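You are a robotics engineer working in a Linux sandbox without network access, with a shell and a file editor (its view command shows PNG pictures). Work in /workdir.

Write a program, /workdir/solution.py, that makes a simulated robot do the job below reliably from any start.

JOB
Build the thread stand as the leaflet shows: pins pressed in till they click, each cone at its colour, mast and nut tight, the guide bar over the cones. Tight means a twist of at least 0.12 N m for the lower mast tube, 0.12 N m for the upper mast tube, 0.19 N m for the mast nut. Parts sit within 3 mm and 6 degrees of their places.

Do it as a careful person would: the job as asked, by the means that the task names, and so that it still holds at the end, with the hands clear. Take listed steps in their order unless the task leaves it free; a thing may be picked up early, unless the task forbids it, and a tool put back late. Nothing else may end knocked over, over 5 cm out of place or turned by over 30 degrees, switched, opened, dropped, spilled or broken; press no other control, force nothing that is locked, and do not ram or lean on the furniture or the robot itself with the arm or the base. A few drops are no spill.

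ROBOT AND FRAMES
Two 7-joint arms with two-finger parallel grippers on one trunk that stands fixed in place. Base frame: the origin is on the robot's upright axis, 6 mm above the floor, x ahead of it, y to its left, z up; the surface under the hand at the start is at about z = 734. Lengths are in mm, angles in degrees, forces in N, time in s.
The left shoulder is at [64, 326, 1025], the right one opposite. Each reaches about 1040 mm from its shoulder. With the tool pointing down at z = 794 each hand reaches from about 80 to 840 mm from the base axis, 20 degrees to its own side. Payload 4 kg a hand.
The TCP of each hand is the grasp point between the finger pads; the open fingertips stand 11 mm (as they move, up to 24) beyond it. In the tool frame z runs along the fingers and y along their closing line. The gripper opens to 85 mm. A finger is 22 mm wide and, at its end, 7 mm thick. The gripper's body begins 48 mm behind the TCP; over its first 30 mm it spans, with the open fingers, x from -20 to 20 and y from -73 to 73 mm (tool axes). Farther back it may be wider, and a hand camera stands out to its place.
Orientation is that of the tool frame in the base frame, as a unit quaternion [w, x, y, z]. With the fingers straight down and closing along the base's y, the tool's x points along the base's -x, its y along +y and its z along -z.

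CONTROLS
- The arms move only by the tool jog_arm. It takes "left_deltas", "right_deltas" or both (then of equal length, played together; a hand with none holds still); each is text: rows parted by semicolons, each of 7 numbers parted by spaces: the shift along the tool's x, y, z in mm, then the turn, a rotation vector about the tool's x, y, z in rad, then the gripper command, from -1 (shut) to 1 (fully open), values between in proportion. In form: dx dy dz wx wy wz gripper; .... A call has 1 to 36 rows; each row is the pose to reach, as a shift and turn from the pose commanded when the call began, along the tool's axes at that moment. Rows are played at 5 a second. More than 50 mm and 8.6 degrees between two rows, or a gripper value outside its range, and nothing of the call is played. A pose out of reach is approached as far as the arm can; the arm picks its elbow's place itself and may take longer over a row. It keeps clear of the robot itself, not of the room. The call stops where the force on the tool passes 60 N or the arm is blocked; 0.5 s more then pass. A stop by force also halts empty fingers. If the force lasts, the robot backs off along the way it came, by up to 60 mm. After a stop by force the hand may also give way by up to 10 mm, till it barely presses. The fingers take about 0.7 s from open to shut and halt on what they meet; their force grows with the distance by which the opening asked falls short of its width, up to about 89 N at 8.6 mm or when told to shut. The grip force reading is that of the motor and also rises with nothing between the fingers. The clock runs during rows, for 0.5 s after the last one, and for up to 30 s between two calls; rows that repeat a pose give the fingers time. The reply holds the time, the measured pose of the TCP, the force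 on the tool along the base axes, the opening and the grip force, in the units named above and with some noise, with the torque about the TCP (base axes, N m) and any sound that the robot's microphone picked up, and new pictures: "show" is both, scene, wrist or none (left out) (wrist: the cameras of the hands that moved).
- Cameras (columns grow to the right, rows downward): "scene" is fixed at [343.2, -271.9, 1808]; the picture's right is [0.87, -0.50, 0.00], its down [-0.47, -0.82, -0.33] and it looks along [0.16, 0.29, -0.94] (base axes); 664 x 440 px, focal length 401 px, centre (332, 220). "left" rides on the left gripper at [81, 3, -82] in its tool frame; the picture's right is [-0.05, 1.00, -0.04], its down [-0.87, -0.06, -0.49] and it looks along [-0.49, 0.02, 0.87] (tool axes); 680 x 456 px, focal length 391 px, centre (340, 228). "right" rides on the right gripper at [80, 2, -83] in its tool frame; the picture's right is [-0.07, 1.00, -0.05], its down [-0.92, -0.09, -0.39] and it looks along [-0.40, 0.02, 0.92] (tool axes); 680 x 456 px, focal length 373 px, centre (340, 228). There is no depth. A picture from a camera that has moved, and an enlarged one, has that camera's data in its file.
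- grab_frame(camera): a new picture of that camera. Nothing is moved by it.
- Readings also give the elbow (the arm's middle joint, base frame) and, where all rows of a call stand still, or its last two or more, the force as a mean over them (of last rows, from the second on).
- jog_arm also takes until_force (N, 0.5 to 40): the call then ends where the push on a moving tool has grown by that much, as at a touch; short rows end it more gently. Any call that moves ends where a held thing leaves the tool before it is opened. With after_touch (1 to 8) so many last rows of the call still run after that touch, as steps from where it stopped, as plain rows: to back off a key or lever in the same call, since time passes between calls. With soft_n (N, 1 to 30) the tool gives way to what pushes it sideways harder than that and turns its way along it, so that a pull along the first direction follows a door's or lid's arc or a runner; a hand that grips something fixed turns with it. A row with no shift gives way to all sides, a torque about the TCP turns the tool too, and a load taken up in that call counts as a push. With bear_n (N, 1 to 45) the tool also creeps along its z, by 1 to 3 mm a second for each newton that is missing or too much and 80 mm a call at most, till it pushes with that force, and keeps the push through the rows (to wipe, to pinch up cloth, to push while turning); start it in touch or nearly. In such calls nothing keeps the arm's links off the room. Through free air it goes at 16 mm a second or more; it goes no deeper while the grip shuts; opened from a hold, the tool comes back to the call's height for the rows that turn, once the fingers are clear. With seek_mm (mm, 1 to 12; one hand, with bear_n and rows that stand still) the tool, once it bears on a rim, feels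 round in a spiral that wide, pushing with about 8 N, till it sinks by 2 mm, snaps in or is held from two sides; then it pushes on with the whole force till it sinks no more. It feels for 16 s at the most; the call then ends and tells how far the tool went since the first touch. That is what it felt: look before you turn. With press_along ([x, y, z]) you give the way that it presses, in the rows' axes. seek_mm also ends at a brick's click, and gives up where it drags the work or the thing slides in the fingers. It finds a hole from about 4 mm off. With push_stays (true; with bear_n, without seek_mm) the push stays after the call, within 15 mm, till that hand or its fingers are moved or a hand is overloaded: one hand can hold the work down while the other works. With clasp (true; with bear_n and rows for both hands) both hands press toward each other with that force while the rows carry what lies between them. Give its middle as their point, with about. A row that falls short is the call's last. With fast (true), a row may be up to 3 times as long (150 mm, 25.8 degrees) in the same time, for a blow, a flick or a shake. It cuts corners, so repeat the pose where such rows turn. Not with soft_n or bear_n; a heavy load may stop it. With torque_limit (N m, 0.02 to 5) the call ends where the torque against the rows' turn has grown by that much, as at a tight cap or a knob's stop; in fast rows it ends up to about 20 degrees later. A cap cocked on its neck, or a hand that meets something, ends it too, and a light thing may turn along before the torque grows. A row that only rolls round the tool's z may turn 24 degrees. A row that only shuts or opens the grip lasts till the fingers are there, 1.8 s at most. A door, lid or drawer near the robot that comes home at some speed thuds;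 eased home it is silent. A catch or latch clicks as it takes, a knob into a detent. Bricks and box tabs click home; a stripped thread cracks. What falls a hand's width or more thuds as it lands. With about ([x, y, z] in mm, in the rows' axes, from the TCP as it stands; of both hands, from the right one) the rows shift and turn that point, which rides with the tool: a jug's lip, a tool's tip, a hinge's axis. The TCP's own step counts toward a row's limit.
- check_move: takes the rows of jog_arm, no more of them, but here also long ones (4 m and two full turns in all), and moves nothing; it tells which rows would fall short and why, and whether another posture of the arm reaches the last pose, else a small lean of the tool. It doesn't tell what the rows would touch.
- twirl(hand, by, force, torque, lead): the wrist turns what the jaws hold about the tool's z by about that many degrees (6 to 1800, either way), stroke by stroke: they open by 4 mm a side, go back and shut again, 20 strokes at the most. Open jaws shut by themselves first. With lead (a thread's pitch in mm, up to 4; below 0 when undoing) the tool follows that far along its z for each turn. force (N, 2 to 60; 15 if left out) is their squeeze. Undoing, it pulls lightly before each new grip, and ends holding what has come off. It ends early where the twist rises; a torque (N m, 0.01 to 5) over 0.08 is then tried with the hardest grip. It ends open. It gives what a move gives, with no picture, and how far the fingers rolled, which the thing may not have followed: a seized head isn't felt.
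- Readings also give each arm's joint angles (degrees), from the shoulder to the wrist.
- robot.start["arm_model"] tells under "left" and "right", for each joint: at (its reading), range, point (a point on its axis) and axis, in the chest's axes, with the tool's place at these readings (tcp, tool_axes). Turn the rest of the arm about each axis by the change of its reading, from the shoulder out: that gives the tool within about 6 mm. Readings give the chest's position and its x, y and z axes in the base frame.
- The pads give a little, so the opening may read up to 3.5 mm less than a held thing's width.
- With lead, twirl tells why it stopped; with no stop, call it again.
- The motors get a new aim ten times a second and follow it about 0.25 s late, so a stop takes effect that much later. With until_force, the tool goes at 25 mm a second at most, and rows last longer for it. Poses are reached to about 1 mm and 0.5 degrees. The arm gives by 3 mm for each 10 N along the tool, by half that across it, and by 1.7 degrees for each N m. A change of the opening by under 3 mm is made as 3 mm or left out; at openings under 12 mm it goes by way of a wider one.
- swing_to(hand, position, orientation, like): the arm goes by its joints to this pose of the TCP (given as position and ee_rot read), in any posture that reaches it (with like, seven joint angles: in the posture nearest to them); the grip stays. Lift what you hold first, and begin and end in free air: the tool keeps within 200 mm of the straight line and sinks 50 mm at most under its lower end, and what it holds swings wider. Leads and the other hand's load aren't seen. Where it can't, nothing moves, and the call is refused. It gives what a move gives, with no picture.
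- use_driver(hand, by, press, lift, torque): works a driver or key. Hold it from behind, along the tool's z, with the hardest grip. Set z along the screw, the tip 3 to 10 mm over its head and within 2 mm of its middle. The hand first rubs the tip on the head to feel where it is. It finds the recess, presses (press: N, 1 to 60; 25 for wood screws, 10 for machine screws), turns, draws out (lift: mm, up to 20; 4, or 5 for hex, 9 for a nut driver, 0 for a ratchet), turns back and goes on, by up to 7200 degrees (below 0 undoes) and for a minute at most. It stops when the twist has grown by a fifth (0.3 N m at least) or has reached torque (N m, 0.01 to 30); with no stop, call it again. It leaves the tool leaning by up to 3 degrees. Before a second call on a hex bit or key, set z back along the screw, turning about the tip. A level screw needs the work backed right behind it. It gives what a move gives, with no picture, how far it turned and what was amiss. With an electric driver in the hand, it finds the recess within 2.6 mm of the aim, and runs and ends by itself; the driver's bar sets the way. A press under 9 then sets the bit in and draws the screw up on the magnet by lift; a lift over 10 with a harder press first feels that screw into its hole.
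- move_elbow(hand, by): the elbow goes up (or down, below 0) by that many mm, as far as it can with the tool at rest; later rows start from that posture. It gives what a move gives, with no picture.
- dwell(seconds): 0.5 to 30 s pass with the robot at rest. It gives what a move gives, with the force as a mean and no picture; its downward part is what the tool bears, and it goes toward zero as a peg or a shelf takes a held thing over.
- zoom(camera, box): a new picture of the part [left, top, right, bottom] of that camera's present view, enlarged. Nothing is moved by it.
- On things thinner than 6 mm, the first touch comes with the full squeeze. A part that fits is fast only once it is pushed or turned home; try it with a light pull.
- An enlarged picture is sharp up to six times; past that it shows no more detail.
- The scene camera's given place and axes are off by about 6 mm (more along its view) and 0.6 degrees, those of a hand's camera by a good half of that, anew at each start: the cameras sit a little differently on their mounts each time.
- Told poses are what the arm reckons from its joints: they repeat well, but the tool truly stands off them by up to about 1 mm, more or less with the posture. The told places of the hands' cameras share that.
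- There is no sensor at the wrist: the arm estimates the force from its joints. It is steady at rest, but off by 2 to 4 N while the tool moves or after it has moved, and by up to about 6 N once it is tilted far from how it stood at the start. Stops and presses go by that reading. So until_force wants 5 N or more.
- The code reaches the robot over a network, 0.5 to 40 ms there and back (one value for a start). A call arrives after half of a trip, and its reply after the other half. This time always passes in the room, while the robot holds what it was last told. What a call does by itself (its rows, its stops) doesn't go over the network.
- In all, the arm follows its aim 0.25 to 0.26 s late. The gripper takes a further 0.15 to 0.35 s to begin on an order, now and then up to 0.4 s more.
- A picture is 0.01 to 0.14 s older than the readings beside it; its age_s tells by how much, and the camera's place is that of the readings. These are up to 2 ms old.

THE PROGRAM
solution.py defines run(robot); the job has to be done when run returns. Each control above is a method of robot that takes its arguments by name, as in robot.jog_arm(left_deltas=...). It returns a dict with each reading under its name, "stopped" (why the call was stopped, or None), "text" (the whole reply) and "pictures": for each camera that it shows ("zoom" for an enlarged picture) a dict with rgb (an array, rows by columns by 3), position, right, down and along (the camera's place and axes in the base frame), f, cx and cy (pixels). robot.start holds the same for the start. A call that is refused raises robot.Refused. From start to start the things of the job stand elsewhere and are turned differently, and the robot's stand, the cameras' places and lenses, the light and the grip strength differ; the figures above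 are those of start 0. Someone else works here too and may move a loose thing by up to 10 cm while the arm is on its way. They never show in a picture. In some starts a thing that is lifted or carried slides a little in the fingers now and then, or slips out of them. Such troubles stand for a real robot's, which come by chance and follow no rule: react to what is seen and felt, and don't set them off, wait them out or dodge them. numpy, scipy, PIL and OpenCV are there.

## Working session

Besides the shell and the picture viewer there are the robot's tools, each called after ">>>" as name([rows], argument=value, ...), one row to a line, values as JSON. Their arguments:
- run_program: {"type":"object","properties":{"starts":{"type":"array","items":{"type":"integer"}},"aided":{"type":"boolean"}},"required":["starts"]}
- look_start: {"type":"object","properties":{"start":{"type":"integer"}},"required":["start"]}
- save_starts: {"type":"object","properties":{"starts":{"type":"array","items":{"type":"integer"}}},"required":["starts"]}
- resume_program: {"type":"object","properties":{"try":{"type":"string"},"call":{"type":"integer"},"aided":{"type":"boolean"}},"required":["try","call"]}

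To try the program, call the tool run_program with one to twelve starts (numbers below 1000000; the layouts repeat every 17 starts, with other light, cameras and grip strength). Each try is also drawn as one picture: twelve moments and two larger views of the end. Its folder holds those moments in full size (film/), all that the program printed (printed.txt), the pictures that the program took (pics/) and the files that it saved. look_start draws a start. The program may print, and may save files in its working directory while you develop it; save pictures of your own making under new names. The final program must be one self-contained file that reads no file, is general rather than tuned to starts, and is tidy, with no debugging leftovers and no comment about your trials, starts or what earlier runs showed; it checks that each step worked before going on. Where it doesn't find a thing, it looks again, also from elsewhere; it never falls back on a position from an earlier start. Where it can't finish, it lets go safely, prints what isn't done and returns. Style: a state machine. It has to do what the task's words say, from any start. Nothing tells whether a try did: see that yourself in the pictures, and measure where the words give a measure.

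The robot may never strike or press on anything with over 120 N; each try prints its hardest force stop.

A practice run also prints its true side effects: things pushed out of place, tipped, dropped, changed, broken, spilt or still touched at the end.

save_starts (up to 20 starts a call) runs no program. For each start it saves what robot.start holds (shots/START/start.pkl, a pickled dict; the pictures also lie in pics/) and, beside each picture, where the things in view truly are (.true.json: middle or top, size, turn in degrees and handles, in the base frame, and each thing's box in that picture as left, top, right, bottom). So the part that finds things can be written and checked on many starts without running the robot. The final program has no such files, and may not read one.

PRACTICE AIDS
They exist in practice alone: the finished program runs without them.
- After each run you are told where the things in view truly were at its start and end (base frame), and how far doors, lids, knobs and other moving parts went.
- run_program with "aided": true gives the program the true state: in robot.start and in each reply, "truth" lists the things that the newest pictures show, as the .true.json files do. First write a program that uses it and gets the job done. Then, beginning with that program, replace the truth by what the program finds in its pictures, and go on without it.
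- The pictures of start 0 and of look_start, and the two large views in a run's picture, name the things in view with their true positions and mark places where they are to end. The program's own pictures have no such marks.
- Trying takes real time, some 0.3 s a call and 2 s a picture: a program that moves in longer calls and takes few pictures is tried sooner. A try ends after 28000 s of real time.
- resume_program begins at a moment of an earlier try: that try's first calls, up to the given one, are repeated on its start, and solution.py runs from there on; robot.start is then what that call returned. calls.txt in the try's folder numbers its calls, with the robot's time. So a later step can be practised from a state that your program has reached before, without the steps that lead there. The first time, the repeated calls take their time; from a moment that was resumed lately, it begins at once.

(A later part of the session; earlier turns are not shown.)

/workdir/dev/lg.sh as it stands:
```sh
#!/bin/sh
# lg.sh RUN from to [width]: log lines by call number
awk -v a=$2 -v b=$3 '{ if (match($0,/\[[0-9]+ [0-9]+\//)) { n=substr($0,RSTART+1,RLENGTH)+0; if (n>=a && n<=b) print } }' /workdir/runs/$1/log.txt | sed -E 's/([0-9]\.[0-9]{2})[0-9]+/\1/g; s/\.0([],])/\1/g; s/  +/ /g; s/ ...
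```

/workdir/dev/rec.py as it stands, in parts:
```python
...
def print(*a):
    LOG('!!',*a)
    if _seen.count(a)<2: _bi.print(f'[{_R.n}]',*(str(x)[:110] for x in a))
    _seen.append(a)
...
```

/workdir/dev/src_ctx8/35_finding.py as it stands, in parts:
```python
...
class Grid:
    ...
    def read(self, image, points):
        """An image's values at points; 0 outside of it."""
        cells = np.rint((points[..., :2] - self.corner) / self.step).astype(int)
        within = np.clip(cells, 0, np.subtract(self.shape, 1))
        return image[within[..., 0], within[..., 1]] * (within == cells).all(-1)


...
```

```bash
cd /workdir; dev/lg.sh 026_start202 325 352 260 | head -20; echo; dev/lg.sh 026_start204 215 245 260 | head -20; ls runs/027_start199; cat dev/rec.py
```

```text
>fasten >release >verify #327 base 0.60 [603.3 19.5 757.6]
#327 support 0.00 [0. 0. 0.]
#327 anchor base 0.63 [-0.2 0.3 0.2]
#327 VERIFY yellow cone 0.76 [-0.2 0.3 -0.6] 0.25 0.22 True
>choose >approach #327 PLAN red cone right 0.10 [ 451.1 -373.9 822.1] lean 0.00 urg 0 None
#330 seen 0.10 0.09 0.48 [ 2.2 1.2 -0. ]
#330 !! Setback: the red cone is not where it was
>recover >search #342 stands red cone [([496, -347, 792], 0, 0.68), ([570, -75, 809], 0, 0.0)]
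#342 search [ 451.1 -373.9 759.9] 4 [('mast nut', [470, -187, 756], 0.8, 0), ('red cone', [496, -347, 792], 0.68, 0)] TRUTH []
>inspect >choose >approach #342 PLAN red cone right 0.09 [ 495.5 -347.2 821.9] lean 0.00 urg 0 None
#345 seen 0.70 0.69 0.68 [ 0.3 0.1 -0. ]
>take #347 width 44.40 42.22 [-0.4 0. 73.9]
>lift >carry #347 place 0.00 [570.2 -75.2 838.7] 0.21 (583.92, 57.94, -116.43)
>align #351 base 0.54 [603.1 19.7 757.6]
#351 support 0.00 [0. 0. 0.]
#351 anchor pin 0.54 [-0.2 -0.2 -0.1]
#351 held 0.65 0.65 [0. 0.2 0. ] 0.24 off [ 0.1 -0.7 77.9] 44.40

>release >verify #217 base 0.81 [640.2 27. 750.3]
#217 anchor base 0.68 [ 0.4 0.2 -0.6]
#217 VERIFY lower mast tube 0.58 [-0.1 -0. 0.3] 0.42 4.93 True
>choose >approach #217 PLAN cone holder left 1.59 [571.8 403.6 773.9] lean 9.00 urg 0 None
#220 seen 0.08 0.09 0.54 [ 0.2 -0.7 -0. ]
#220 !! Setback: the cone holder is not where it was
>recover >search #232 stands cone holder [([588, 427, 757], 0, 0.68), ([528, 363, 747], 3, 0.18)]
#232 search [571.5 401.4 753.7] 4 [('cone holder', [537, 362, 757], 0.57, 0), ('cone holder', [505, 239, 757], 0.57, 0), ('cone holder', [540, 481, 757], 0.53, 0), ('guide bar', [711, 345, 749], 0.67, 4), ('cone holder', [588, 427, 757], 0.68, 0)] TRUTH []
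>inspect >choose >approach #232 PLAN cone holder left 0.52 [586.2 428.2 774.2] lean 9.00 urg 0 None
#236 seen 0.69 0.63 0.68 [ 0.2 -0.1 -0. ]
>take #238 width 24.30 24.79 [-3.2 0.6 31.5]
>lift >carry #238 place 0.23 [709.3 88.6 784.9] 9.30 (650.04, 54.71, 25.32)
>align #242 base 0.86 [640. 26.8 750.3]
#242 support 0.26 [ 0.1 -0.1 0. ]
#242 anchor pin 0.58 [ 0.3 0.2 -0.4]
#242 held 0.75 0.75 [-0.1 -0.4 0.3] 0.19 off [-0.3 0.9 79.2] 24.30
>insert #244 height [-0.1 -0.2 0. ]
calls.pks
calls.txt
film
film.png
log.txt
pics
printed.txt
show0090.jpg
show0102.jpg
show0114.jpg
show0126.jpg
show0129.jpg
show0135.jpg
show0144.jpg
show0147.jpg
show0153.jpg
show0161.jpg
show0164.jpg
show0170.jpg
show0178.jpg
show0181.jpg
show0187.jpg
show0195.jpg
show0200.jpg
show0206.jpg
show0212.jpg
show0217.jpg
show0224.jpg
show0227.jpg
show0230.jpg
show0234.jpg
show0237.jpg
show0243.jpg
show0249.jpg
show0252.jpg
show0258.jpg
show0264.jpg
show0267.jpg
show0273.jpg
show0279.jpg
show0282.jpg
show0288.jpg
show0294.jpg
show0299.jpg
show0305.jpg
show0312.jpg
show0315.jpg
show0321.jpg
show0328.jpg
show0331.jpg
show0337.jpg
show0344.jpg
show0347.jpg
show0353.jpg
show0360.jpg
show0363.jpg
show0369.jpg
show0375.jpg
show0381.jpg
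show0388.jpg
show0391.jpg
show0394.jpg
show0397.jpg
show0401.jpg
show0404.jpg
show0410.jpg
show0421.jpg
show0423.jpg
show0425.jpg
show0430.jpg
show0436.jpg
show0445.jpg
show0448.jpg
show0451.jpg
show0455.jpg
show0457.jpg
show0459.jpg
solution.py
state0075_inspect.pkl
state0126_choose.pkl
state0144_choose.pkl
state0161_choose.pkl
state0178_choose.pkl
state0195_choose.pkl
state0212_choose.pkl
state0234_choose.pkl
state0249_choose.pkl
state0264_choose.pkl
state0279_choose.pkl
state0294_choose.pkl
state0312_choose.pkl
state0328_choose.pkl
state0344_choose.pkl
state0360_choose.pkl
state0375_choose.pkl
state0401_choose.pkl
state0425_choose.pkl
state0459_choose.pkl

# ---- recorder (development only)
import pickle as _pk, time as _tm, builtins as _bi
cv2.setNumThreads(1)
def _pack(r):
    r=dict(r); r['pictures']={k:{**{a:b for a,b in p.items() if a!='rgb'},'png':cv2.imencode('.png',np.ascontiguousarray(p['rgb']))[1]} for k,p in (r.get('pictures') or {}).items()}; return r
class _Rec:
    def __init__(s,robot): s._r=robot; s.Refused=robot.Refused; s.start=robot.start; s.n=0; s.sim=0; s.t0=_tm.time(); s.f=open('calls.pks','wb'); s.put(('start',{},_pack(robot.start),0))
    def put(s,x): _pk.dump(x,s.f); s.f.flush()
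    def __getattr__(s,name):
        def call(**kw):
            t=_tm.time(); s.n+=1
            if s.n>1500 or t-s.t0>5700: raise RuntimeError('dev guard')
            try: r=_inject(s._r,kw) if name=='jog_arm' and _due(kw) else getattr(s._r,name)(**kw)
            except s.Refused as e: s.put((name,kw,str(e),0)); raise
            s.sim=r.get('time_s',s.sim); s.put((name,kw,_pack(r),_tm.time()-t))
            if name=='check_move' and 'every row' not in r['text']: LOG('CHECK',r['text'][-330:].replace('\n',' '))
            if r.get('heard') not in(None,'snap'): LOG('HEARD',r['heard'])
            for x in r.get('truth') or []: _T[:]=[y for y in _T if not(y['name']==x['name'] and norm(np.subtract(y['centre'],x['centre']))<12)]+[{**x,'n':s.n}]
            s.last=r
            return r
        return call
_T=[]; _state=['']; _dropped=set(); _rng=np.random.default_rng()
def _barlog():
    b=_B.bench; st=b.kit.steps[-2]; seat=b.seat(st); far=_B.other(_B.arm).snap(seat.at(st.shape.middle)-UP*60,190)
    p=max((fit(Part(st.shape,seat*Pose(R=turn(UP*a))),[far],(5,3,2,1,1),(1,1,1),(2,2,3)) for a in range(-20,11,5)),key=lambda p:p.score)
    LOG('barlog',p.score,azimuth(seat.R.T@p.pose.R[:,0]),[(x['name'][:12],x['yaw'],x['tilt']) for x in _T if x['n']==_R.n and any(k in x['name'] for k in('guide bar','stand base','tube','nut')) and 'board' not in x['name']])
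_count=collections.Counter(); _LATE=False
def _due(kw):
    a=_B.arm; k=a.side+'_deltas'
    if not(_state[0]=='carry' and k in kw): return False
    if _LATE:
        end=a.pose.at([float(x) for x in kw[k].split(';')[-1].split()[:3]])
        if _B.stage or kw[k].count(';')<2 or norm((end-_B.place.p)[:2])>14 or _count[_B.step]+_rng.random()>_INJECT.get(_B.step.number,0): return False
        _count[_B.step]+=1; _B.step.tries=0; _B.setbacks=0; _B.step.tries=1; return True
    return kw[k].count(';')>8 and _B.step not in _dropped and (_dropped.add(_B.step) or _rng.random()<_INJECT.get(_B.step.number,0))
def _inject(rb,kw):
    k=_B.arm.side+'_deltas'; rows=kw[k].split(';'); n=int(len(rows)*_rng.uniform(.4,.95))
    if _LATE: rows+=rows[-1:]*3; n=max(3,len(rows)-int(_rng.integers(2,11)))
    rows=[r if i<n-3 else ' '.join(r.split()[:6]+[str(min(1,(_B.arm.width+14)/42.5-1))]) for i,r in enumerate(rows[:n])]
    rb.jog_arm(**{k:';'.join((rows+rows[-1:]*2)[:36])}); r=dict(rb.jog_arm(**{k:'0 0 0 0 0 0 -1'})); r['stopped']='INJECTED DROP of the '+_B.step.shape.name; return r
def LOG(*a):
    a=[f'{x:.2f}' if isinstance(x,float) else x for x in a]
    if a[0]=='>' and a[1] in('recover','choose','search','inspect'): _dump(a[1])
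    if a[0]=='search' and _B.step: a=[*a,'TRUTH',[(x['name'][:10],x['centre'],x['tilt']) for x in _T if x['n']>_R.n-16 and 'board' not in x['name'] and {'pin':'pin','cone holder':'holder','mast nut':'nut'}.get(_B.step.shape.name,_B.step.shape.name[:3]+'' if _B.step.number!=5 else _B.step.shape.name.split()[0]+' th') in x['name'] and all(norm(p.middle-x['centre'])>6 for p in _B.bench.parts())]]
    if a[0]=='>': _state[0]=a[1]
    if a[0]=='>': _bi.print(f'>{a[1]}',end=' ',file=_log,flush=True)
    else: _bi.print(f'[{_R.n} {_R.sim:.0f}/{_tm.time()-_R.t0:.0f}s]',*a,file=_log,flush=True)
def SHOW(views,parts):
    ims=[]
    for v in views:
        im=v.rgb[...,::-1].copy()
        for p in parts:
            if not v.shows(p.skin).any(): continue
            m=Misfit(v,p,.7)
            for q,(e,a,l) in zip(v.project(m.points),m.table):
                if l>0: cv2.circle(im,tuple(np.round(q*16).astype(int).tolist()),12,(0,255,0) if a*np.exp(-e*e)>.3 else (255,0,255),-1,cv2.LINE_AA,4)
        im[cv2.Canny(v.open*255,50,100)>0]=(255,255,0)
        ims.append(cv2.resize(im,(680,456)))
    if ims: cv2.imwrite(f'show{_R.n:04d}.jpg',np.hstack(ims))
_seen=[]
def print(*a):
    LOG('!!',*a)
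    if _seen.count(a)<2: _bi.print(f'[{_R.n}]',*(str(x)[:110] for x in a))
    _seen.append(a)
def _dump(tag):
    b=_B; keep=b.robot; b.robot=None
    for a in b.arms: a.robot=None
    class P(_pk.Pickler):
        def persistent_id(s,o):
            if isinstance(o,type) and globals().get(o.__name__) is o: return o.__name__
            if isinstance(o,View): return 'None'
    try: P(open(f'state{_R.n:04d}_{tag}.pkl','wb')).dump(b)
    except Exception as e: _bi.print('dump',repr(e),file=_log)
    b.robot=keep
    for a in b.arms: a.robot=keep
def run(robot):
    global _R,_log,_B
    np.set_printoptions(precision=1,suppress=True,linewidth=200,legacy='1.25')
    _R=_Rec(robot); _log=open('log.txt','w')
    _B=Builder(_R); _B.run()
```

```bash
cd /workdir; cat src/30_vision.py src/35_finding.py
```

```text
# ------------------------------------------------------------------ vision

def camera_pose(picture):
    axes = np.stack([picture["right"], picture["down"], picture["along"]], 1)
    return Pose(picture["position"], Rotation.from_matrix(axes).as_matrix())


def fingertip(width):
    """How far the fingertips stand beyond the TCP at this opening."""
    return np.sqrt(57.15**2 - (width / 2 - 5.9) ** 2) - 32.85


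def hand_boxes(width):
    """The hand as boxes (lowest and highest corner) in the tool's frame, the fingers first."""
    y, z = min(width, OPEN) / 2, fingertip(min(width, OPEN))
    finger = np.array([[(-11, y, z - 16), (11, y + 7.6, z)],
                       [(-11, y, z - 37), (11, y + 14, z - 16)],
                       [(-19.5, y, z - 57), (19.5, y + 33, z - 37)],
                       [(-19.5, 8 + y / 5, -48), (19.5, 56 + y / 2.5, z - 57)]])
    fingers = np.stack([finger, np.sort(finger * [1, -1, 1], 1)], 1).reshape(-1, 2, 3)
    palm, body = [(-20, -73, -78), (20, 73, -48)], [(-42, -48, -140), (42, 48, -76)]
    camera, wrist = [(40, -32, -175), (120, 32, -64)], [(-70, -50, -360), (50, 50, -95)]
    return np.vstack([fingers, [palm, body, camera, wrist]])


def corners(boxes):
    return boxes[..., list(itertools.product((0, 1), repeat=3)), range(3)]


class View:
    """A picture from a hand's camera."""

    def __init__(self, arm, picture):
        self.arm, self.tool, self.hinges, self.width = arm, arm.told, arm.hinges, arm.width
        self.rgb, self.told = np.asarray(picture["rgb"], np.uint8), camera_pose(picture)
        self.f, self.centre = picture["f"], np.array([picture["cx"], picture["cy"]]) - 0.5
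        self.size = np.array(self.rgb.shape[1::-1])
        self.place_camera()

    def place_camera(self):
        self.camera = self.arm.trued(self.told, self.hinges).nudged(self.arm.lens_error)
        self.open = np.pad(np.ones(self.size[::-1] - 8, np.uint8), 4)
        self.blank(self.arm.trued(self.tool, self.hinges), hand_boxes(self.width)[:6])

    def blank(self, tool, boxes):
        """Leaves out what a hand hides."""
        for outline in self.project(tool.at(corners(boxes + [[-1], [1]]))):
            cv2.fillConvexPoly(self.open, cv2.convexHull(outline.astype(np.int32)), 0)

    def project(self, points):
        rays = self.camera.local(points)
        return self.centre + self.f * rays[..., :2] / np.maximum(rays[..., 2:], 5)

    def rays(self, pixels):
        return unit(np.c_[(pixels - self.centre) / self.f, np.ones(len(pixels))])

    def shows(self, points):
        u, v = np.moveaxis(np.clip(self.project(points) + 0.5, 0, self.size - 1).astype(int), -1, 0)
        return self.open[v, u] > 0

    def sees(self, part):
        return self.shows(part.pose.at(part.shape.skin[::7])).mean() > 0.3

    def smooth(self):
        return cv2.GaussianBlur(self.rgb.astype(np.float32), (0, 0), 0.8) + 25

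    def grain(self):
        """The way that edges run at each pixel: a vector of their doubled angle, 0 to 1 long."""
        light = np.log(self.smooth)
        gx, gy = (cv2.Sobel(light, -1, *way, scale=0.25) for way in ((1, 0), (0, 1)))
        xx, yy, xy = dot(gx, gx), dot(gy, gy), dot(gx, gy)
        faint = 0.003 + 4 * np.quantile((xx + yy)[::4, ::4], 0.3)
        return np.dstack([xx - yy, 2 * xy]) * (self.open / (xx + yy + faint))[..., None]

    def paints(self):
        """Where each paint may be. Plain is clear of edges, white is lighter than its ground."""
        hsv = cv2.cvtColor((self.smooth - 25).clip(0, 254) / 255, cv2.COLOR_RGB2HSV)
        hsv[..., 0] = (hsv[..., 0] + 60) % 360 - 60
        masks = {paint: cv2.inRange(hsv, *bounds) & self.open for paint, bounds in PAINTS.items()}
        light = np.log(cv2.GaussianBlur(self.smooth, (0, 0), 1))
        contrast = cv2.morphologyEx(light, cv2.MORPH_GRADIENT, np.ones((7, 7))).max(2)
        relief = cv2.morphologyEx(light[..., 2], cv2.MORPH_TOPHAT, np.ones((41, 41)))
        masks["plain"], masks["rough"] = self.open & (contrast < 0.15), self.open & (contrast > 0.15)
        masks["steel"] &= contrast > 0.1
        masks["black"] = cv2.morphologyEx(masks["black"], cv2.MORPH_CLOSE, np.ones((15, 15))) & self.open
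        masks["white"] = masks["pale"] & (relief > 0.11)
        return masks

    def from_above(self, image, grid, level):
        """An image of this view laid onto the cells of a level plane."""
        plane = self.camera.R.T @ np.c_[[0, grid.step, 0], [grid.step, 0, 0],
                                        np.r_[grid.corner, level] - self.camera.p]
        lens = np.c_[[self.f, 0, 0], [0, self.f, 0], [*self.centre, 1]]
        return cv2.warpPerspective(image, lens @ plane, grid.shape[::-1],
                                   flags=cv2.WARP_INVERSE_MAP | cv2.INTER_NEAREST)

    def trace(self, part, screens=()):
        """A part's edges in this picture: points, pixels, normals and lengths."""
        edges = part.shape.edges(part.pose.local(self.camera.p)) * part.size
        points = part.pose.at(edges[:, :3] + part.shape.middle * (1 - part.size))
        pixels = self.project(points)
        along = self.project(points + 0.1 * edges[:, 3:] @ part.pose.R.T) - pixels
        lengths = 10 * norm(along) * self.camera.local(points)[:, 2] / self.f
        for screen in screens:
            lengths = lengths * ~screen.hides(points, self.camera.p)
        return points, pixels, unit(along)[:, ::-1] * [1, -1], lengths

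    def probe(self, pixels, normals, reach):
        """The nearest clear edge along each normal: how far it is, and how well it agrees."""
        count = int(np.clip(2 * reach + 2, 4, 30))
        step = max(1.0, (2 * reach + 2) / count)
        ways = np.arange(-count, count + 1) * step
        spots = pixels[:, None] + ways[:, None] * normals[:, None]
        aside = normals[:, None, ::-1] * [1, -1]
        shades = sum(sample(self.smooth, spots + k * aside) for k in (-1.2, 0, 1.2))
        slopes = norm(shades[:, 2:] - shades[:, :-2])
        a, b, c = slopes[:, :-2], slopes[:, 1:-1], slopes[:, 2:]
        peaks = (b >= a) & (b > c)
        offsets = ways[2:-2] + peaks * step * (a - c) / np.minimum(2 * (a - 2 * b + c), -1e-6)
        agree = peaks * dot(sample(self.grain, spots[:, 2:-2]), doubled(normals)[:, None]).clip(0)
        best = np.arange(len(pixels)), np.argmax(agree * b**0.3 * np.exp(-0.5 * (offsets / reach) ** 2), 1)
        return offsets[best], agree[best]


def sample(image, pixels):
    return cv2.remap(image, np.ascontiguousarray(pixels, np.float32), None, cv2.INTER_LINEAR)


def doubled(normals):
    x, y = normals.T
    return np.c_[x * x - y * y, 2 * x * y]


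def calibrate(arms, views):
    """Finds how the cameras truly sit, so that the rays to the same features meet.

    Returns the points where they meet."""
    sift = cv2.SIFT_create(900, contrastThreshold=0.015, enable_precise_upscale=True)
    features = []
    for view in views:
        keys, marks = sift.detectAndCompute(cv2.cvtColor(view.rgb, cv2.COLOR_RGB2GRAY),
                                            cv2.erode(view.open, np.ones((25, 25))))
        features.append((view.rays(np.array([key.pt for key in keys]).reshape(-1, 2)), marks))
    pairs, rays = [], []
    for i, j in itertools.combinations([k for k, f in enumerate(features) if len(f[0]) > 2], 2):
        for best, second in cv2.BFMatcher().knnMatch(features[i][1], features[j][1], 2):
            if best.distance < 0.72 * second.distance:
                pairs.append((i, j))
                rays.append((features[i][0][best.queryIdx], features[j][0][best.trainIdx]))
    pairs, rays = np.array(pairs), np.array(rays)

    def meet(errors):
        cameras = [v.told.nudged(errors.reshape(2, 6)[arms.index(v.arm)]) for v in views]
        p, q = np.array([c.p for c in cameras])[pairs.T]
        r, s = np.einsum("nkij,nkj->kni", np.array([c.R for c in cameras])[pairs], rays)
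        across = np.cross(r, s)
        far_r, far_s = (dot(np.cross(q - p, w), across) / dot(across, across) for w in (s, r))
        gaps = dot(q - p, unit(across)) / np.hypot(far_r, far_s) * views[0].f
        sound = (np.minimum(far_r, far_s) > 120) & (norm(across) > 0.15)
        return gaps, p + r * far_r[:, None], sound

    spread = np.tile([3, 3, 6, 0.35, 0.35, 0.35], 2)
    errors = np.zeros(12)
    for limit, blur in ((14, 3), (4, 1), (1.5, 0.3)):
        gaps, _, sound = meet(errors)
        keep = sound & (abs(gaps) < limit)
        pairs, rays = pairs[keep], rays[keep]
        errors = least_squares(lambda e: np.r_[meet(e)[0], 0.1 * e / spread], errors,
                               loss="cauchy", f_scale=blur, x_scale=spread).x
    for arm, error in zip(arms, errors.reshape(2, 6)):
        arm.lens_error = error
    for view in views:
        view.place_camera()
    gaps, points, _ = meet(errors)
    return points[abs(gaps) < 0.6]


class Part:
    """A shape at a pose, and how well the pictures bear that out (0 to 1).

    Support counts all of its edges alike; the score stresses those across its length."""

    def __init__(self, shape, pose):
        self.shape, self.pose, self.size = shape, pose, 1.0
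        self.support = self.score = 0.0

    def nudge(self, change, axes):
        turned = self.pose.turned(turn(axes @ change[3:6]), self.middle)
        self.pose, self.size = turned.shifted(axes @ change[:3]), self.size + change[6]

    @property
    def middle(self):
        return self.pose.at(self.shape.middle)

    @property
    def skin(self):
        return self.pose.at(self.shape.skin)

    @property
    def extent(self):
        return norm(self.shape.skin - self.shape.middle).max()

    def hides(self, points, eye):
        if not isinstance(self.shape, Lathe):
            return np.zeros(len(points), bool)
        points, rays = self.pose.local(points), unit(eye - points) @ self.pose.R
        ends = np.sort(([0.1, self.shape.length - 0.1] - points[:, 2:]) / (rays[:, 2:] + 1e-9))
        nearest = -dot(points[:, :2], rays[:, :2]) / (dot(rays[:, :2], rays[:, :2]) + 1e-9)
        ways = np.clip(nearest, *ends.T)
        passed = points + ways[:, None] * rays
        return norm(passed[:, :2]) < self.shape.radius_at(passed[:, 2]) + 1.5

    def buries(self, other):
        """Whether a good piece of the other part would be inside this one."""
        points = self.pose.local(other.skin)
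        return (isinstance(self.shape, Lathe)
                and np.mean(norm(points[:, :2]) < self.shape.radius_at(points[:, 2]) - 3) > 0.08)

    def overlaps(self, other):
        a, b = (part.pose.at(part.shape.core) for part in (self, other))
        return norm(a[:, None] - b).min() < self.shape.girth + other.shape.girth


class Misfit:
    """How far the edges in a picture lie from those of a part, in units of the reach."""

    def __init__(self, view, part, reach, screens=()):
        self.points, pixels, normals, lengths = view.trace(part, screens)
        mm = view.camera.local(self.points)[:, 2].clip(5) / view.f
        span = max(1.0, reach / np.median(mm))
        offsets, agree = view.probe(pixels, normals, span)
        self.table = np.c_[offsets / span, agree, lengths * view.shows(self.points)]
        pull = np.c_[normals, -dot(normals, pixels - view.centre) / view.f] @ view.camera.R.T
        self.pull = pull / (mm * span)[:, None]

    def effects(self, about, axes):
        """How its edges move with a shift, a turn in degrees, and a growth of the part."""
        arms = self.points - about
        twists = np.radians(np.cross(arms, self.pull))
        return np.c_[self.pull @ axes, twists @ axes, dot(arms, self.pull)]


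def settle(table, effects, moved):
    """The step that best removes the misfit, and how well each edge then fits."""
    misses, agree, lengths = table.T
    step = np.zeros_like(moved)
    for _ in range(8):
        weighted = effects.T * (agree * lengths / (1 + 3 * (misses - effects @ step) ** 2) ** 2)
        step = np.linalg.solve(weighted @ effects + np.eye(len(step)), weighted @ misses - moved)
    return step, agree * np.exp(-(misses - effects @ step) ** 2)


def fit(part, views, reaches, shift, twist=(0, 0, 0), growth=0.0, axes=np.eye(3), screens=()):
    """A copy of the part, moved till its edges lie on those in the pictures.

    It looks for edges within each of the reaches (mm) in turn. Shift and twist (along and
    about the axes) and growth tell how far off the part is likely to be."""
    part = Part(part.shape, part.pose)
    spread, moved = np.r_[shift, twist, growth], np.zeros(7)
    views = [view for view in views if view.sees(part)]
    for reach in reaches if views else ():
        misfits = [Misfit(view, part, reach, screens) for view in views]
        effects = np.vstack([m.effects(part.middle, axes) for m in misfits]) * spread
        table = np.vstack([m.table for m in misfits])
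        step, support = settle(table, effects, moved)
        across = (unit(np.vstack([m.pull for m in misfits])) @ part.pose.R @ part.shape.long_way) ** 2
        lengths = table[:, 2:] * np.c_[np.ones_like(across), across]
        shares = support @ lengths / (lengths.sum(0) + [30, 5])
        part.support, part.score = shares[0], np.sqrt(shares.prod())
        part.nudge(step * spread, axes)
        moved += step
    return part


def likeliest(parts):
    return max(parts, key=lambda part: part.score)


def refine_calibration(arms, views, parts):
    """Improves the errors of the cameras and the joints with the edges of parts that are found."""
    spread = np.r_[np.tile([1, 1, 2, 0.15, 0.15, 0.15, 0], 2), np.full(14, 0.06),
                   np.tile([2, 2, 2, 1, 1, 1, 0.005], len(parts))]
    moved = np.zeros_like(spread)
    for reach in (3, 2, 1.5, 1, 1):
        tables, effects = [], []
        for (k, part), view in itertools.product(enumerate(parts), views):
            if view.sees(part):
                misfit, side = Misfit(view, part, reach), arms.index(view.arm)
                block = np.zeros((len(misfit.points), 4 + len(parts), 7))
                block[:, side] = -misfit.effects(view.camera.p, view.camera.R)
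                for joint, (point, axis) in enumerate(view.hinges):
                    block[:, 2 + side, joint] = -misfit.effects(point, np.eye(3))[:, 3:6] @ axis
                block[:, 4 + k] = misfit.effects(part.middle, np.eye(3))
                tables.append(misfit.table)
                effects.append(block.reshape(len(block), -1) * spread)
        step, _ = settle(np.vstack(tables), np.vstack(effects), moved)
        moved += step
        changes = (step * spread).reshape(-1, 7)
        for side, arm in enumerate(arms):
            arm.lens_error += changes[side, :6]
            arm.joint_error += changes[2 + side]
        for part, change in zip(parts, changes[4:]):
            part.nudge(change, np.eye(3))
        for view in views:
            view.place_camera()


class Grid:
    """Square cells that cover a rectangle of the table."""

    def __init__(self, corner, far_corner, step=2.0):
        self.corner, self.step = np.array(corner, float), step
        self.shape = tuple(((far_corner - self.corner) / step).astype(int).tolist())

    def points(self, cells):
        return np.pad(self.corner + self.step * cells, ((0, 0), (0, 1)))

    def near(self, points, distance):
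        """The cells that lie within a distance of any of the points."""
        cells = np.zeros(self.shape, np.uint8)
        for point in points:
            row, column = np.rint((point[:2] - self.corner) / self.step).astype(int).tolist()
            cv2.circle(cells, (column, row), round(distance / self.step), 1, -1)
        return cells > 0

    def read(self, image, points):
        """An image's values at points; 0 outside of it."""
        cells = np.rint((points[..., :2] - self.corner) / self.step).astype(int)
        within = np.clip(cells, 0, np.subtract(self.shape, 1))
        return image[within[..., 0], within[..., 1]] * (within == cells).all(-1)


WORK_AREA = Grid((250, -850), (930, 750))


class Search:
    """Looks for shapes at every cell of the work area, in several pictures at once."""

    def __init__(self, views):
        self.views, self.grid, self.shares = views, WORK_AREA, {}

    def share(self, paint, level):
        """Which share of the pictures shows this paint at each cell of a level."""
        if (paint, level) not in self.shares:
            seen, painted = np.zeros((2, *self.grid.shape), np.uint8)
            for view in self.views:
                seen += view.from_above(view.open, self.grid, level)
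                painted += view.from_above(view.paints[paint], self.grid, level)
            self.shares[paint, level] = painted / np.maximum(seen, 1.5, dtype=np.float32)
        return self.shares[paint, level]

    def match(self, shape, rest, places):
        """How well the pictures' edges follow a shape's, at places near each other."""
        centre = places.mean(0)
        support, total = np.zeros((2, len(places)))
        for view in self.views:
            if not view.shows(rest.at(shape.middle) + places[::9]).any():
                continue
            points, _, normals, lengths = view.trace(Part(shape, rest.shifted(centre)))
            marks = np.searchsorted(np.cumsum(lengths), (np.arange(40) + 0.5) / 40 * lengths.sum())
            rays = (view.camera.local(points[marks]).astype(np.float32)
                    + ((places - centre) @ view.camera.R).astype(np.float32)[:, None])
            lens = np.c_[[view.f, 0, 0], [0, view.f, 0], [*view.centre, 1], np.zeros(3)]
            pixels = cv2.perspectiveTransform(rays, lens)
            grain = sample(view.grain, pixels).reshape(len(places), -1)
            support += grain @ doubled(normals[marks]).ravel().astype(np.float32) * lengths.sum() / 40
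            total += sample(view.open, pixels).sum(1) * lengths.sum() / 40
        return support / (total + 0.4 * total.max() + 1)

    def polish(self, shape, pose, flat=False):
        """The pose near the given one in which the shape matches best; if flat, on the same level."""
        shifts = np.mgrid[-4.5:5:1.5, -4.5:5:1.5, -7.5:8:2.5].reshape(3, -1).T
        if flat:
            shifts = np.mgrid[-12:13:1.0, -3:4:1.0, 0:1].reshape(3, -1).T @ turn(-UP * azimuth(pose.axis))
        dice, best = np.random.default_rng(0), -1
        for spread in (0, 0, *np.geomspace(9, 1, 16 if flat else 50)):
            trial = pose.turned(turn(dice.normal(0, spread, 3) * (UP if flat else 1)), pose.at(shape.middle))
            scores = self.match(shape, trial, shifts)
            if scores.max() > best:
                best, pose = scores.max(), trial.shifted(shifts[scores.argmax()])
        return pose

    def guesses(self, shape, rests, count, spots, allowed=None):
        """The likeliest poses of a shape that rests in one of the given ways."""
        best, choice = np.zeros(self.grid.shape), np.zeros(self.grid.shape, int)
        for index, rest in enumerate(rests):
            cells = None
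            for paint, spot in spots or shape.spots:
                spot = rest.at(spot)
                share = self.share(paint, 4 * round(spot[2] / 4))
                if cells is None:
                    cells = np.argwhere(share > 0.45) - np.rint(spot[:2] / self.grid.step).astype(int)
                    cells = cells[((cells >= 0) & (cells < self.grid.shape)).all(1)]
                cells = cells[self.grid.read(share, self.grid.points(cells) + spot) > 0.45]
            if allowed is not None:
                cells = cells[allowed[tuple(cells.T)]]
            tiles = cells // 40 @ [1, 1000]
            for tile in np.unique(tiles):
                near = cells[tiles == tile]
                scores = self.match(shape, rest, self.grid.points(near))
                better = scores > best[tuple(near.T)]
                best[tuple(near[better].T)], choice[tuple(near[better].T)] = scores[better], index
        peaks = np.argwhere((best == ndimage.maximum_filter(best, 9)) & (best > 0.08))
        peaks = peaks[np.argsort(-best[tuple(peaks.T)])[:40 * count if shape.slim else count]]
        poses = [rests[choice[tuple(cell)]].shifted(place)
                 for cell, place in zip(peaks, self.grid.points(peaks))]
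        return sorted(poses, key=lambda pose: -self.distinct(shape, pose))[:count] if shape.slim else poses

    def distinct(self, shape, pose):
        """How much better a rod matches than it would farther along, as on a board's long rim."""
        here, *beyond = self.match(shape, pose, np.outer([0, -1, 1], pose.axis * shape.length))
        return here - max(0, *beyond) * (pose.tilt > 30)
```

```bash
cd /workdir; cat src/*.py | grep -v -E '^\s*(LOG|SHOW)\(' > /tmp/final.py; grep -n -E 'LOG|SHOW|_R\b' /tmp/final.py; awk 'length>108 {print FILENAME": "FNR": "length}' /tmp/final.py | wc -l; awk 'length>100' /tmp/final.py | wc -l; awk 'length>110 {print FNR": "length": "$0}' /tmp/final.py; python3 -m pyflakes /tmp/final.py 2>&1 | head; python3 -m pycodestyle --version 2>&1 | head -1; cat dev/ed.py; cat > dev/unused.py <<'E'
import ast,sys,re,collections
src=open(sys.argv[1]).read(); t=ast.parse(src)
words=collections.Counter(re.findall(r'[A-Za-z_]\w*',src))
for n in ast.walk(t):
    if isinstance(n,(ast.FunctionDef,ast.ClassDef)):
        if words[n.name]<2: print('unused def',n.name)
        if not ast.get_docstring(n) and isinstance(n,ast.ClassDef): print('class no doc',n.name)
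    if isinstance(n,ast.FunctionDef):
        st={x.id for x in ast.walk(n) if isinstance(x,ast.Name) and isinstance(x.ctx,ast.Store)}|{a.arg for a in n.args.args}
        ld={x.id for x in ast.walk(n) if isinstance(x,ast.Name) and isinstance(x.ctx,ast.Load)}
        u=st-ld-{'_','self'}
        if u: print('unused var',n.name,u)
        if not ast.get_docstring(n) and n.end_lineno-n.lineno>4 and n.name!='__init__': print('no doc',n.name,n.end_lineno-n.lineno)
for n in t.body:
    if isinstance(n,ast.Assign):
        for x in ast.walk(n.targets[0]):
            if isinstance(x,ast.Name) and words[x.id]<2: print('unused const',x.id)
sa={x.attr for x in ast.walk(t) if isinstance(x,ast.Attribute) and isinstance(x.ctx,ast.Store)}
la={x.attr for x in ast.walk(t) if isinstance(x,ast.Attribute) and isinstance(x.ctx,ast.Load)}
print('unused attr',sa-la)
E
python3 dev/unused.py /tmp/final.py
```

```text
16
72
271: 112:         self.handles = size * np.array([(0, 0, 7.8), *((x, -52.3, 7.8) for x in (-102, -70, -35, 35, 70, 102))])
856: 111:         reply = self.read(self.robot.twirl(hand=self.side, by=float(angle), force=30, torque=0.14, lead=PITCH))
1137: 111:             fits += [self.fit_freely(shape, other, views) for other in (reversed_pose(shape, pose), *standing)]
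1150: 114:                 candidates.append(fit(part, views, (3, 2, 1, 1), (1, 1, 3), (2, 2, 4), screens=self.beside(part)))
1188: 112:         poles = self.due() + [step for step in kit.steps if step.shape is kit.lower and part.shape in kit.cones]
1191: 115:         return self.missing(part.shape) and not any(part.overlaps(other) or other.buries(part) for other in others)
1437: 113:                     onward = self.transfer(self.grasps(stage), stood if stance is flat and shape.slack else seat)
1837: 117:         free = not self.bench.urgency(step, [arm.held]) or self.planner.clear(arm, start, self.bench.obstacles(), 30)
1895: 112:                 fits += [fitted(part.pose.turned(turn(angle * arm.pose.R[:, 1]), pivot).shifted(-UP * sag), far)
1903: 112:             R = seat.R @ held.pose.R.T if step.shape is self.bench.kit.bar else swing(held.pose.axis, seat.axis)
python3.13: No module named pyflakes
python3.13: No module named pycodestyle
import glob
def sub(a,b):
    fs=[f for f in glob.glob('/workdir/src/*.py') if a in open(f).read()]
    assert len(fs)==1 and open(fs[0]).read().count(a)==1,(a,fs)
    s=open(fs[0]).read(); open(fs[0],'w').write(s.replace(a,b))
def fn(name,new,cls=None):
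    """replace a def (up to the next def/class/blank-dedent)"""
    import ast
    hits=[]
    for f in glob.glob('/workdir/src/*.py'):
        t=ast.parse(open(f).read())
        for n in t.body:
            for m in ([n] if cls is None else [])+(n.body if isinstance(n,ast.ClassDef) and cls in(None,n.name) else []):
                if isinstance(m,(ast.FunctionDef,ast.ClassDef)) and m.name==name: hits.append((f,min([m.lineno]+[d.lineno for d in m.decorator_list]),m.end_lineno))
    assert len(hits)==1,(name,hits)
    f,a,b=hits[0]; L=open(f).read().split('\n'); new=new.strip('\n')
    L[a-1:b+(not new)]=new.split('\n') if new else []; open(f,'w').write('\n'.join(L))
class no doc Arm
unused def __mul__
unused var rest {'tilt'}
unused var edges {'eye'}
no doc meet 8
no doc hides 8
no doc read 16
no doc deltas 7
no doc move 11
no doc release 6
no doc coordinates 6
no doc poses 6
no doc options 7
no doc climb 8
unused attr {'elbow'}
```

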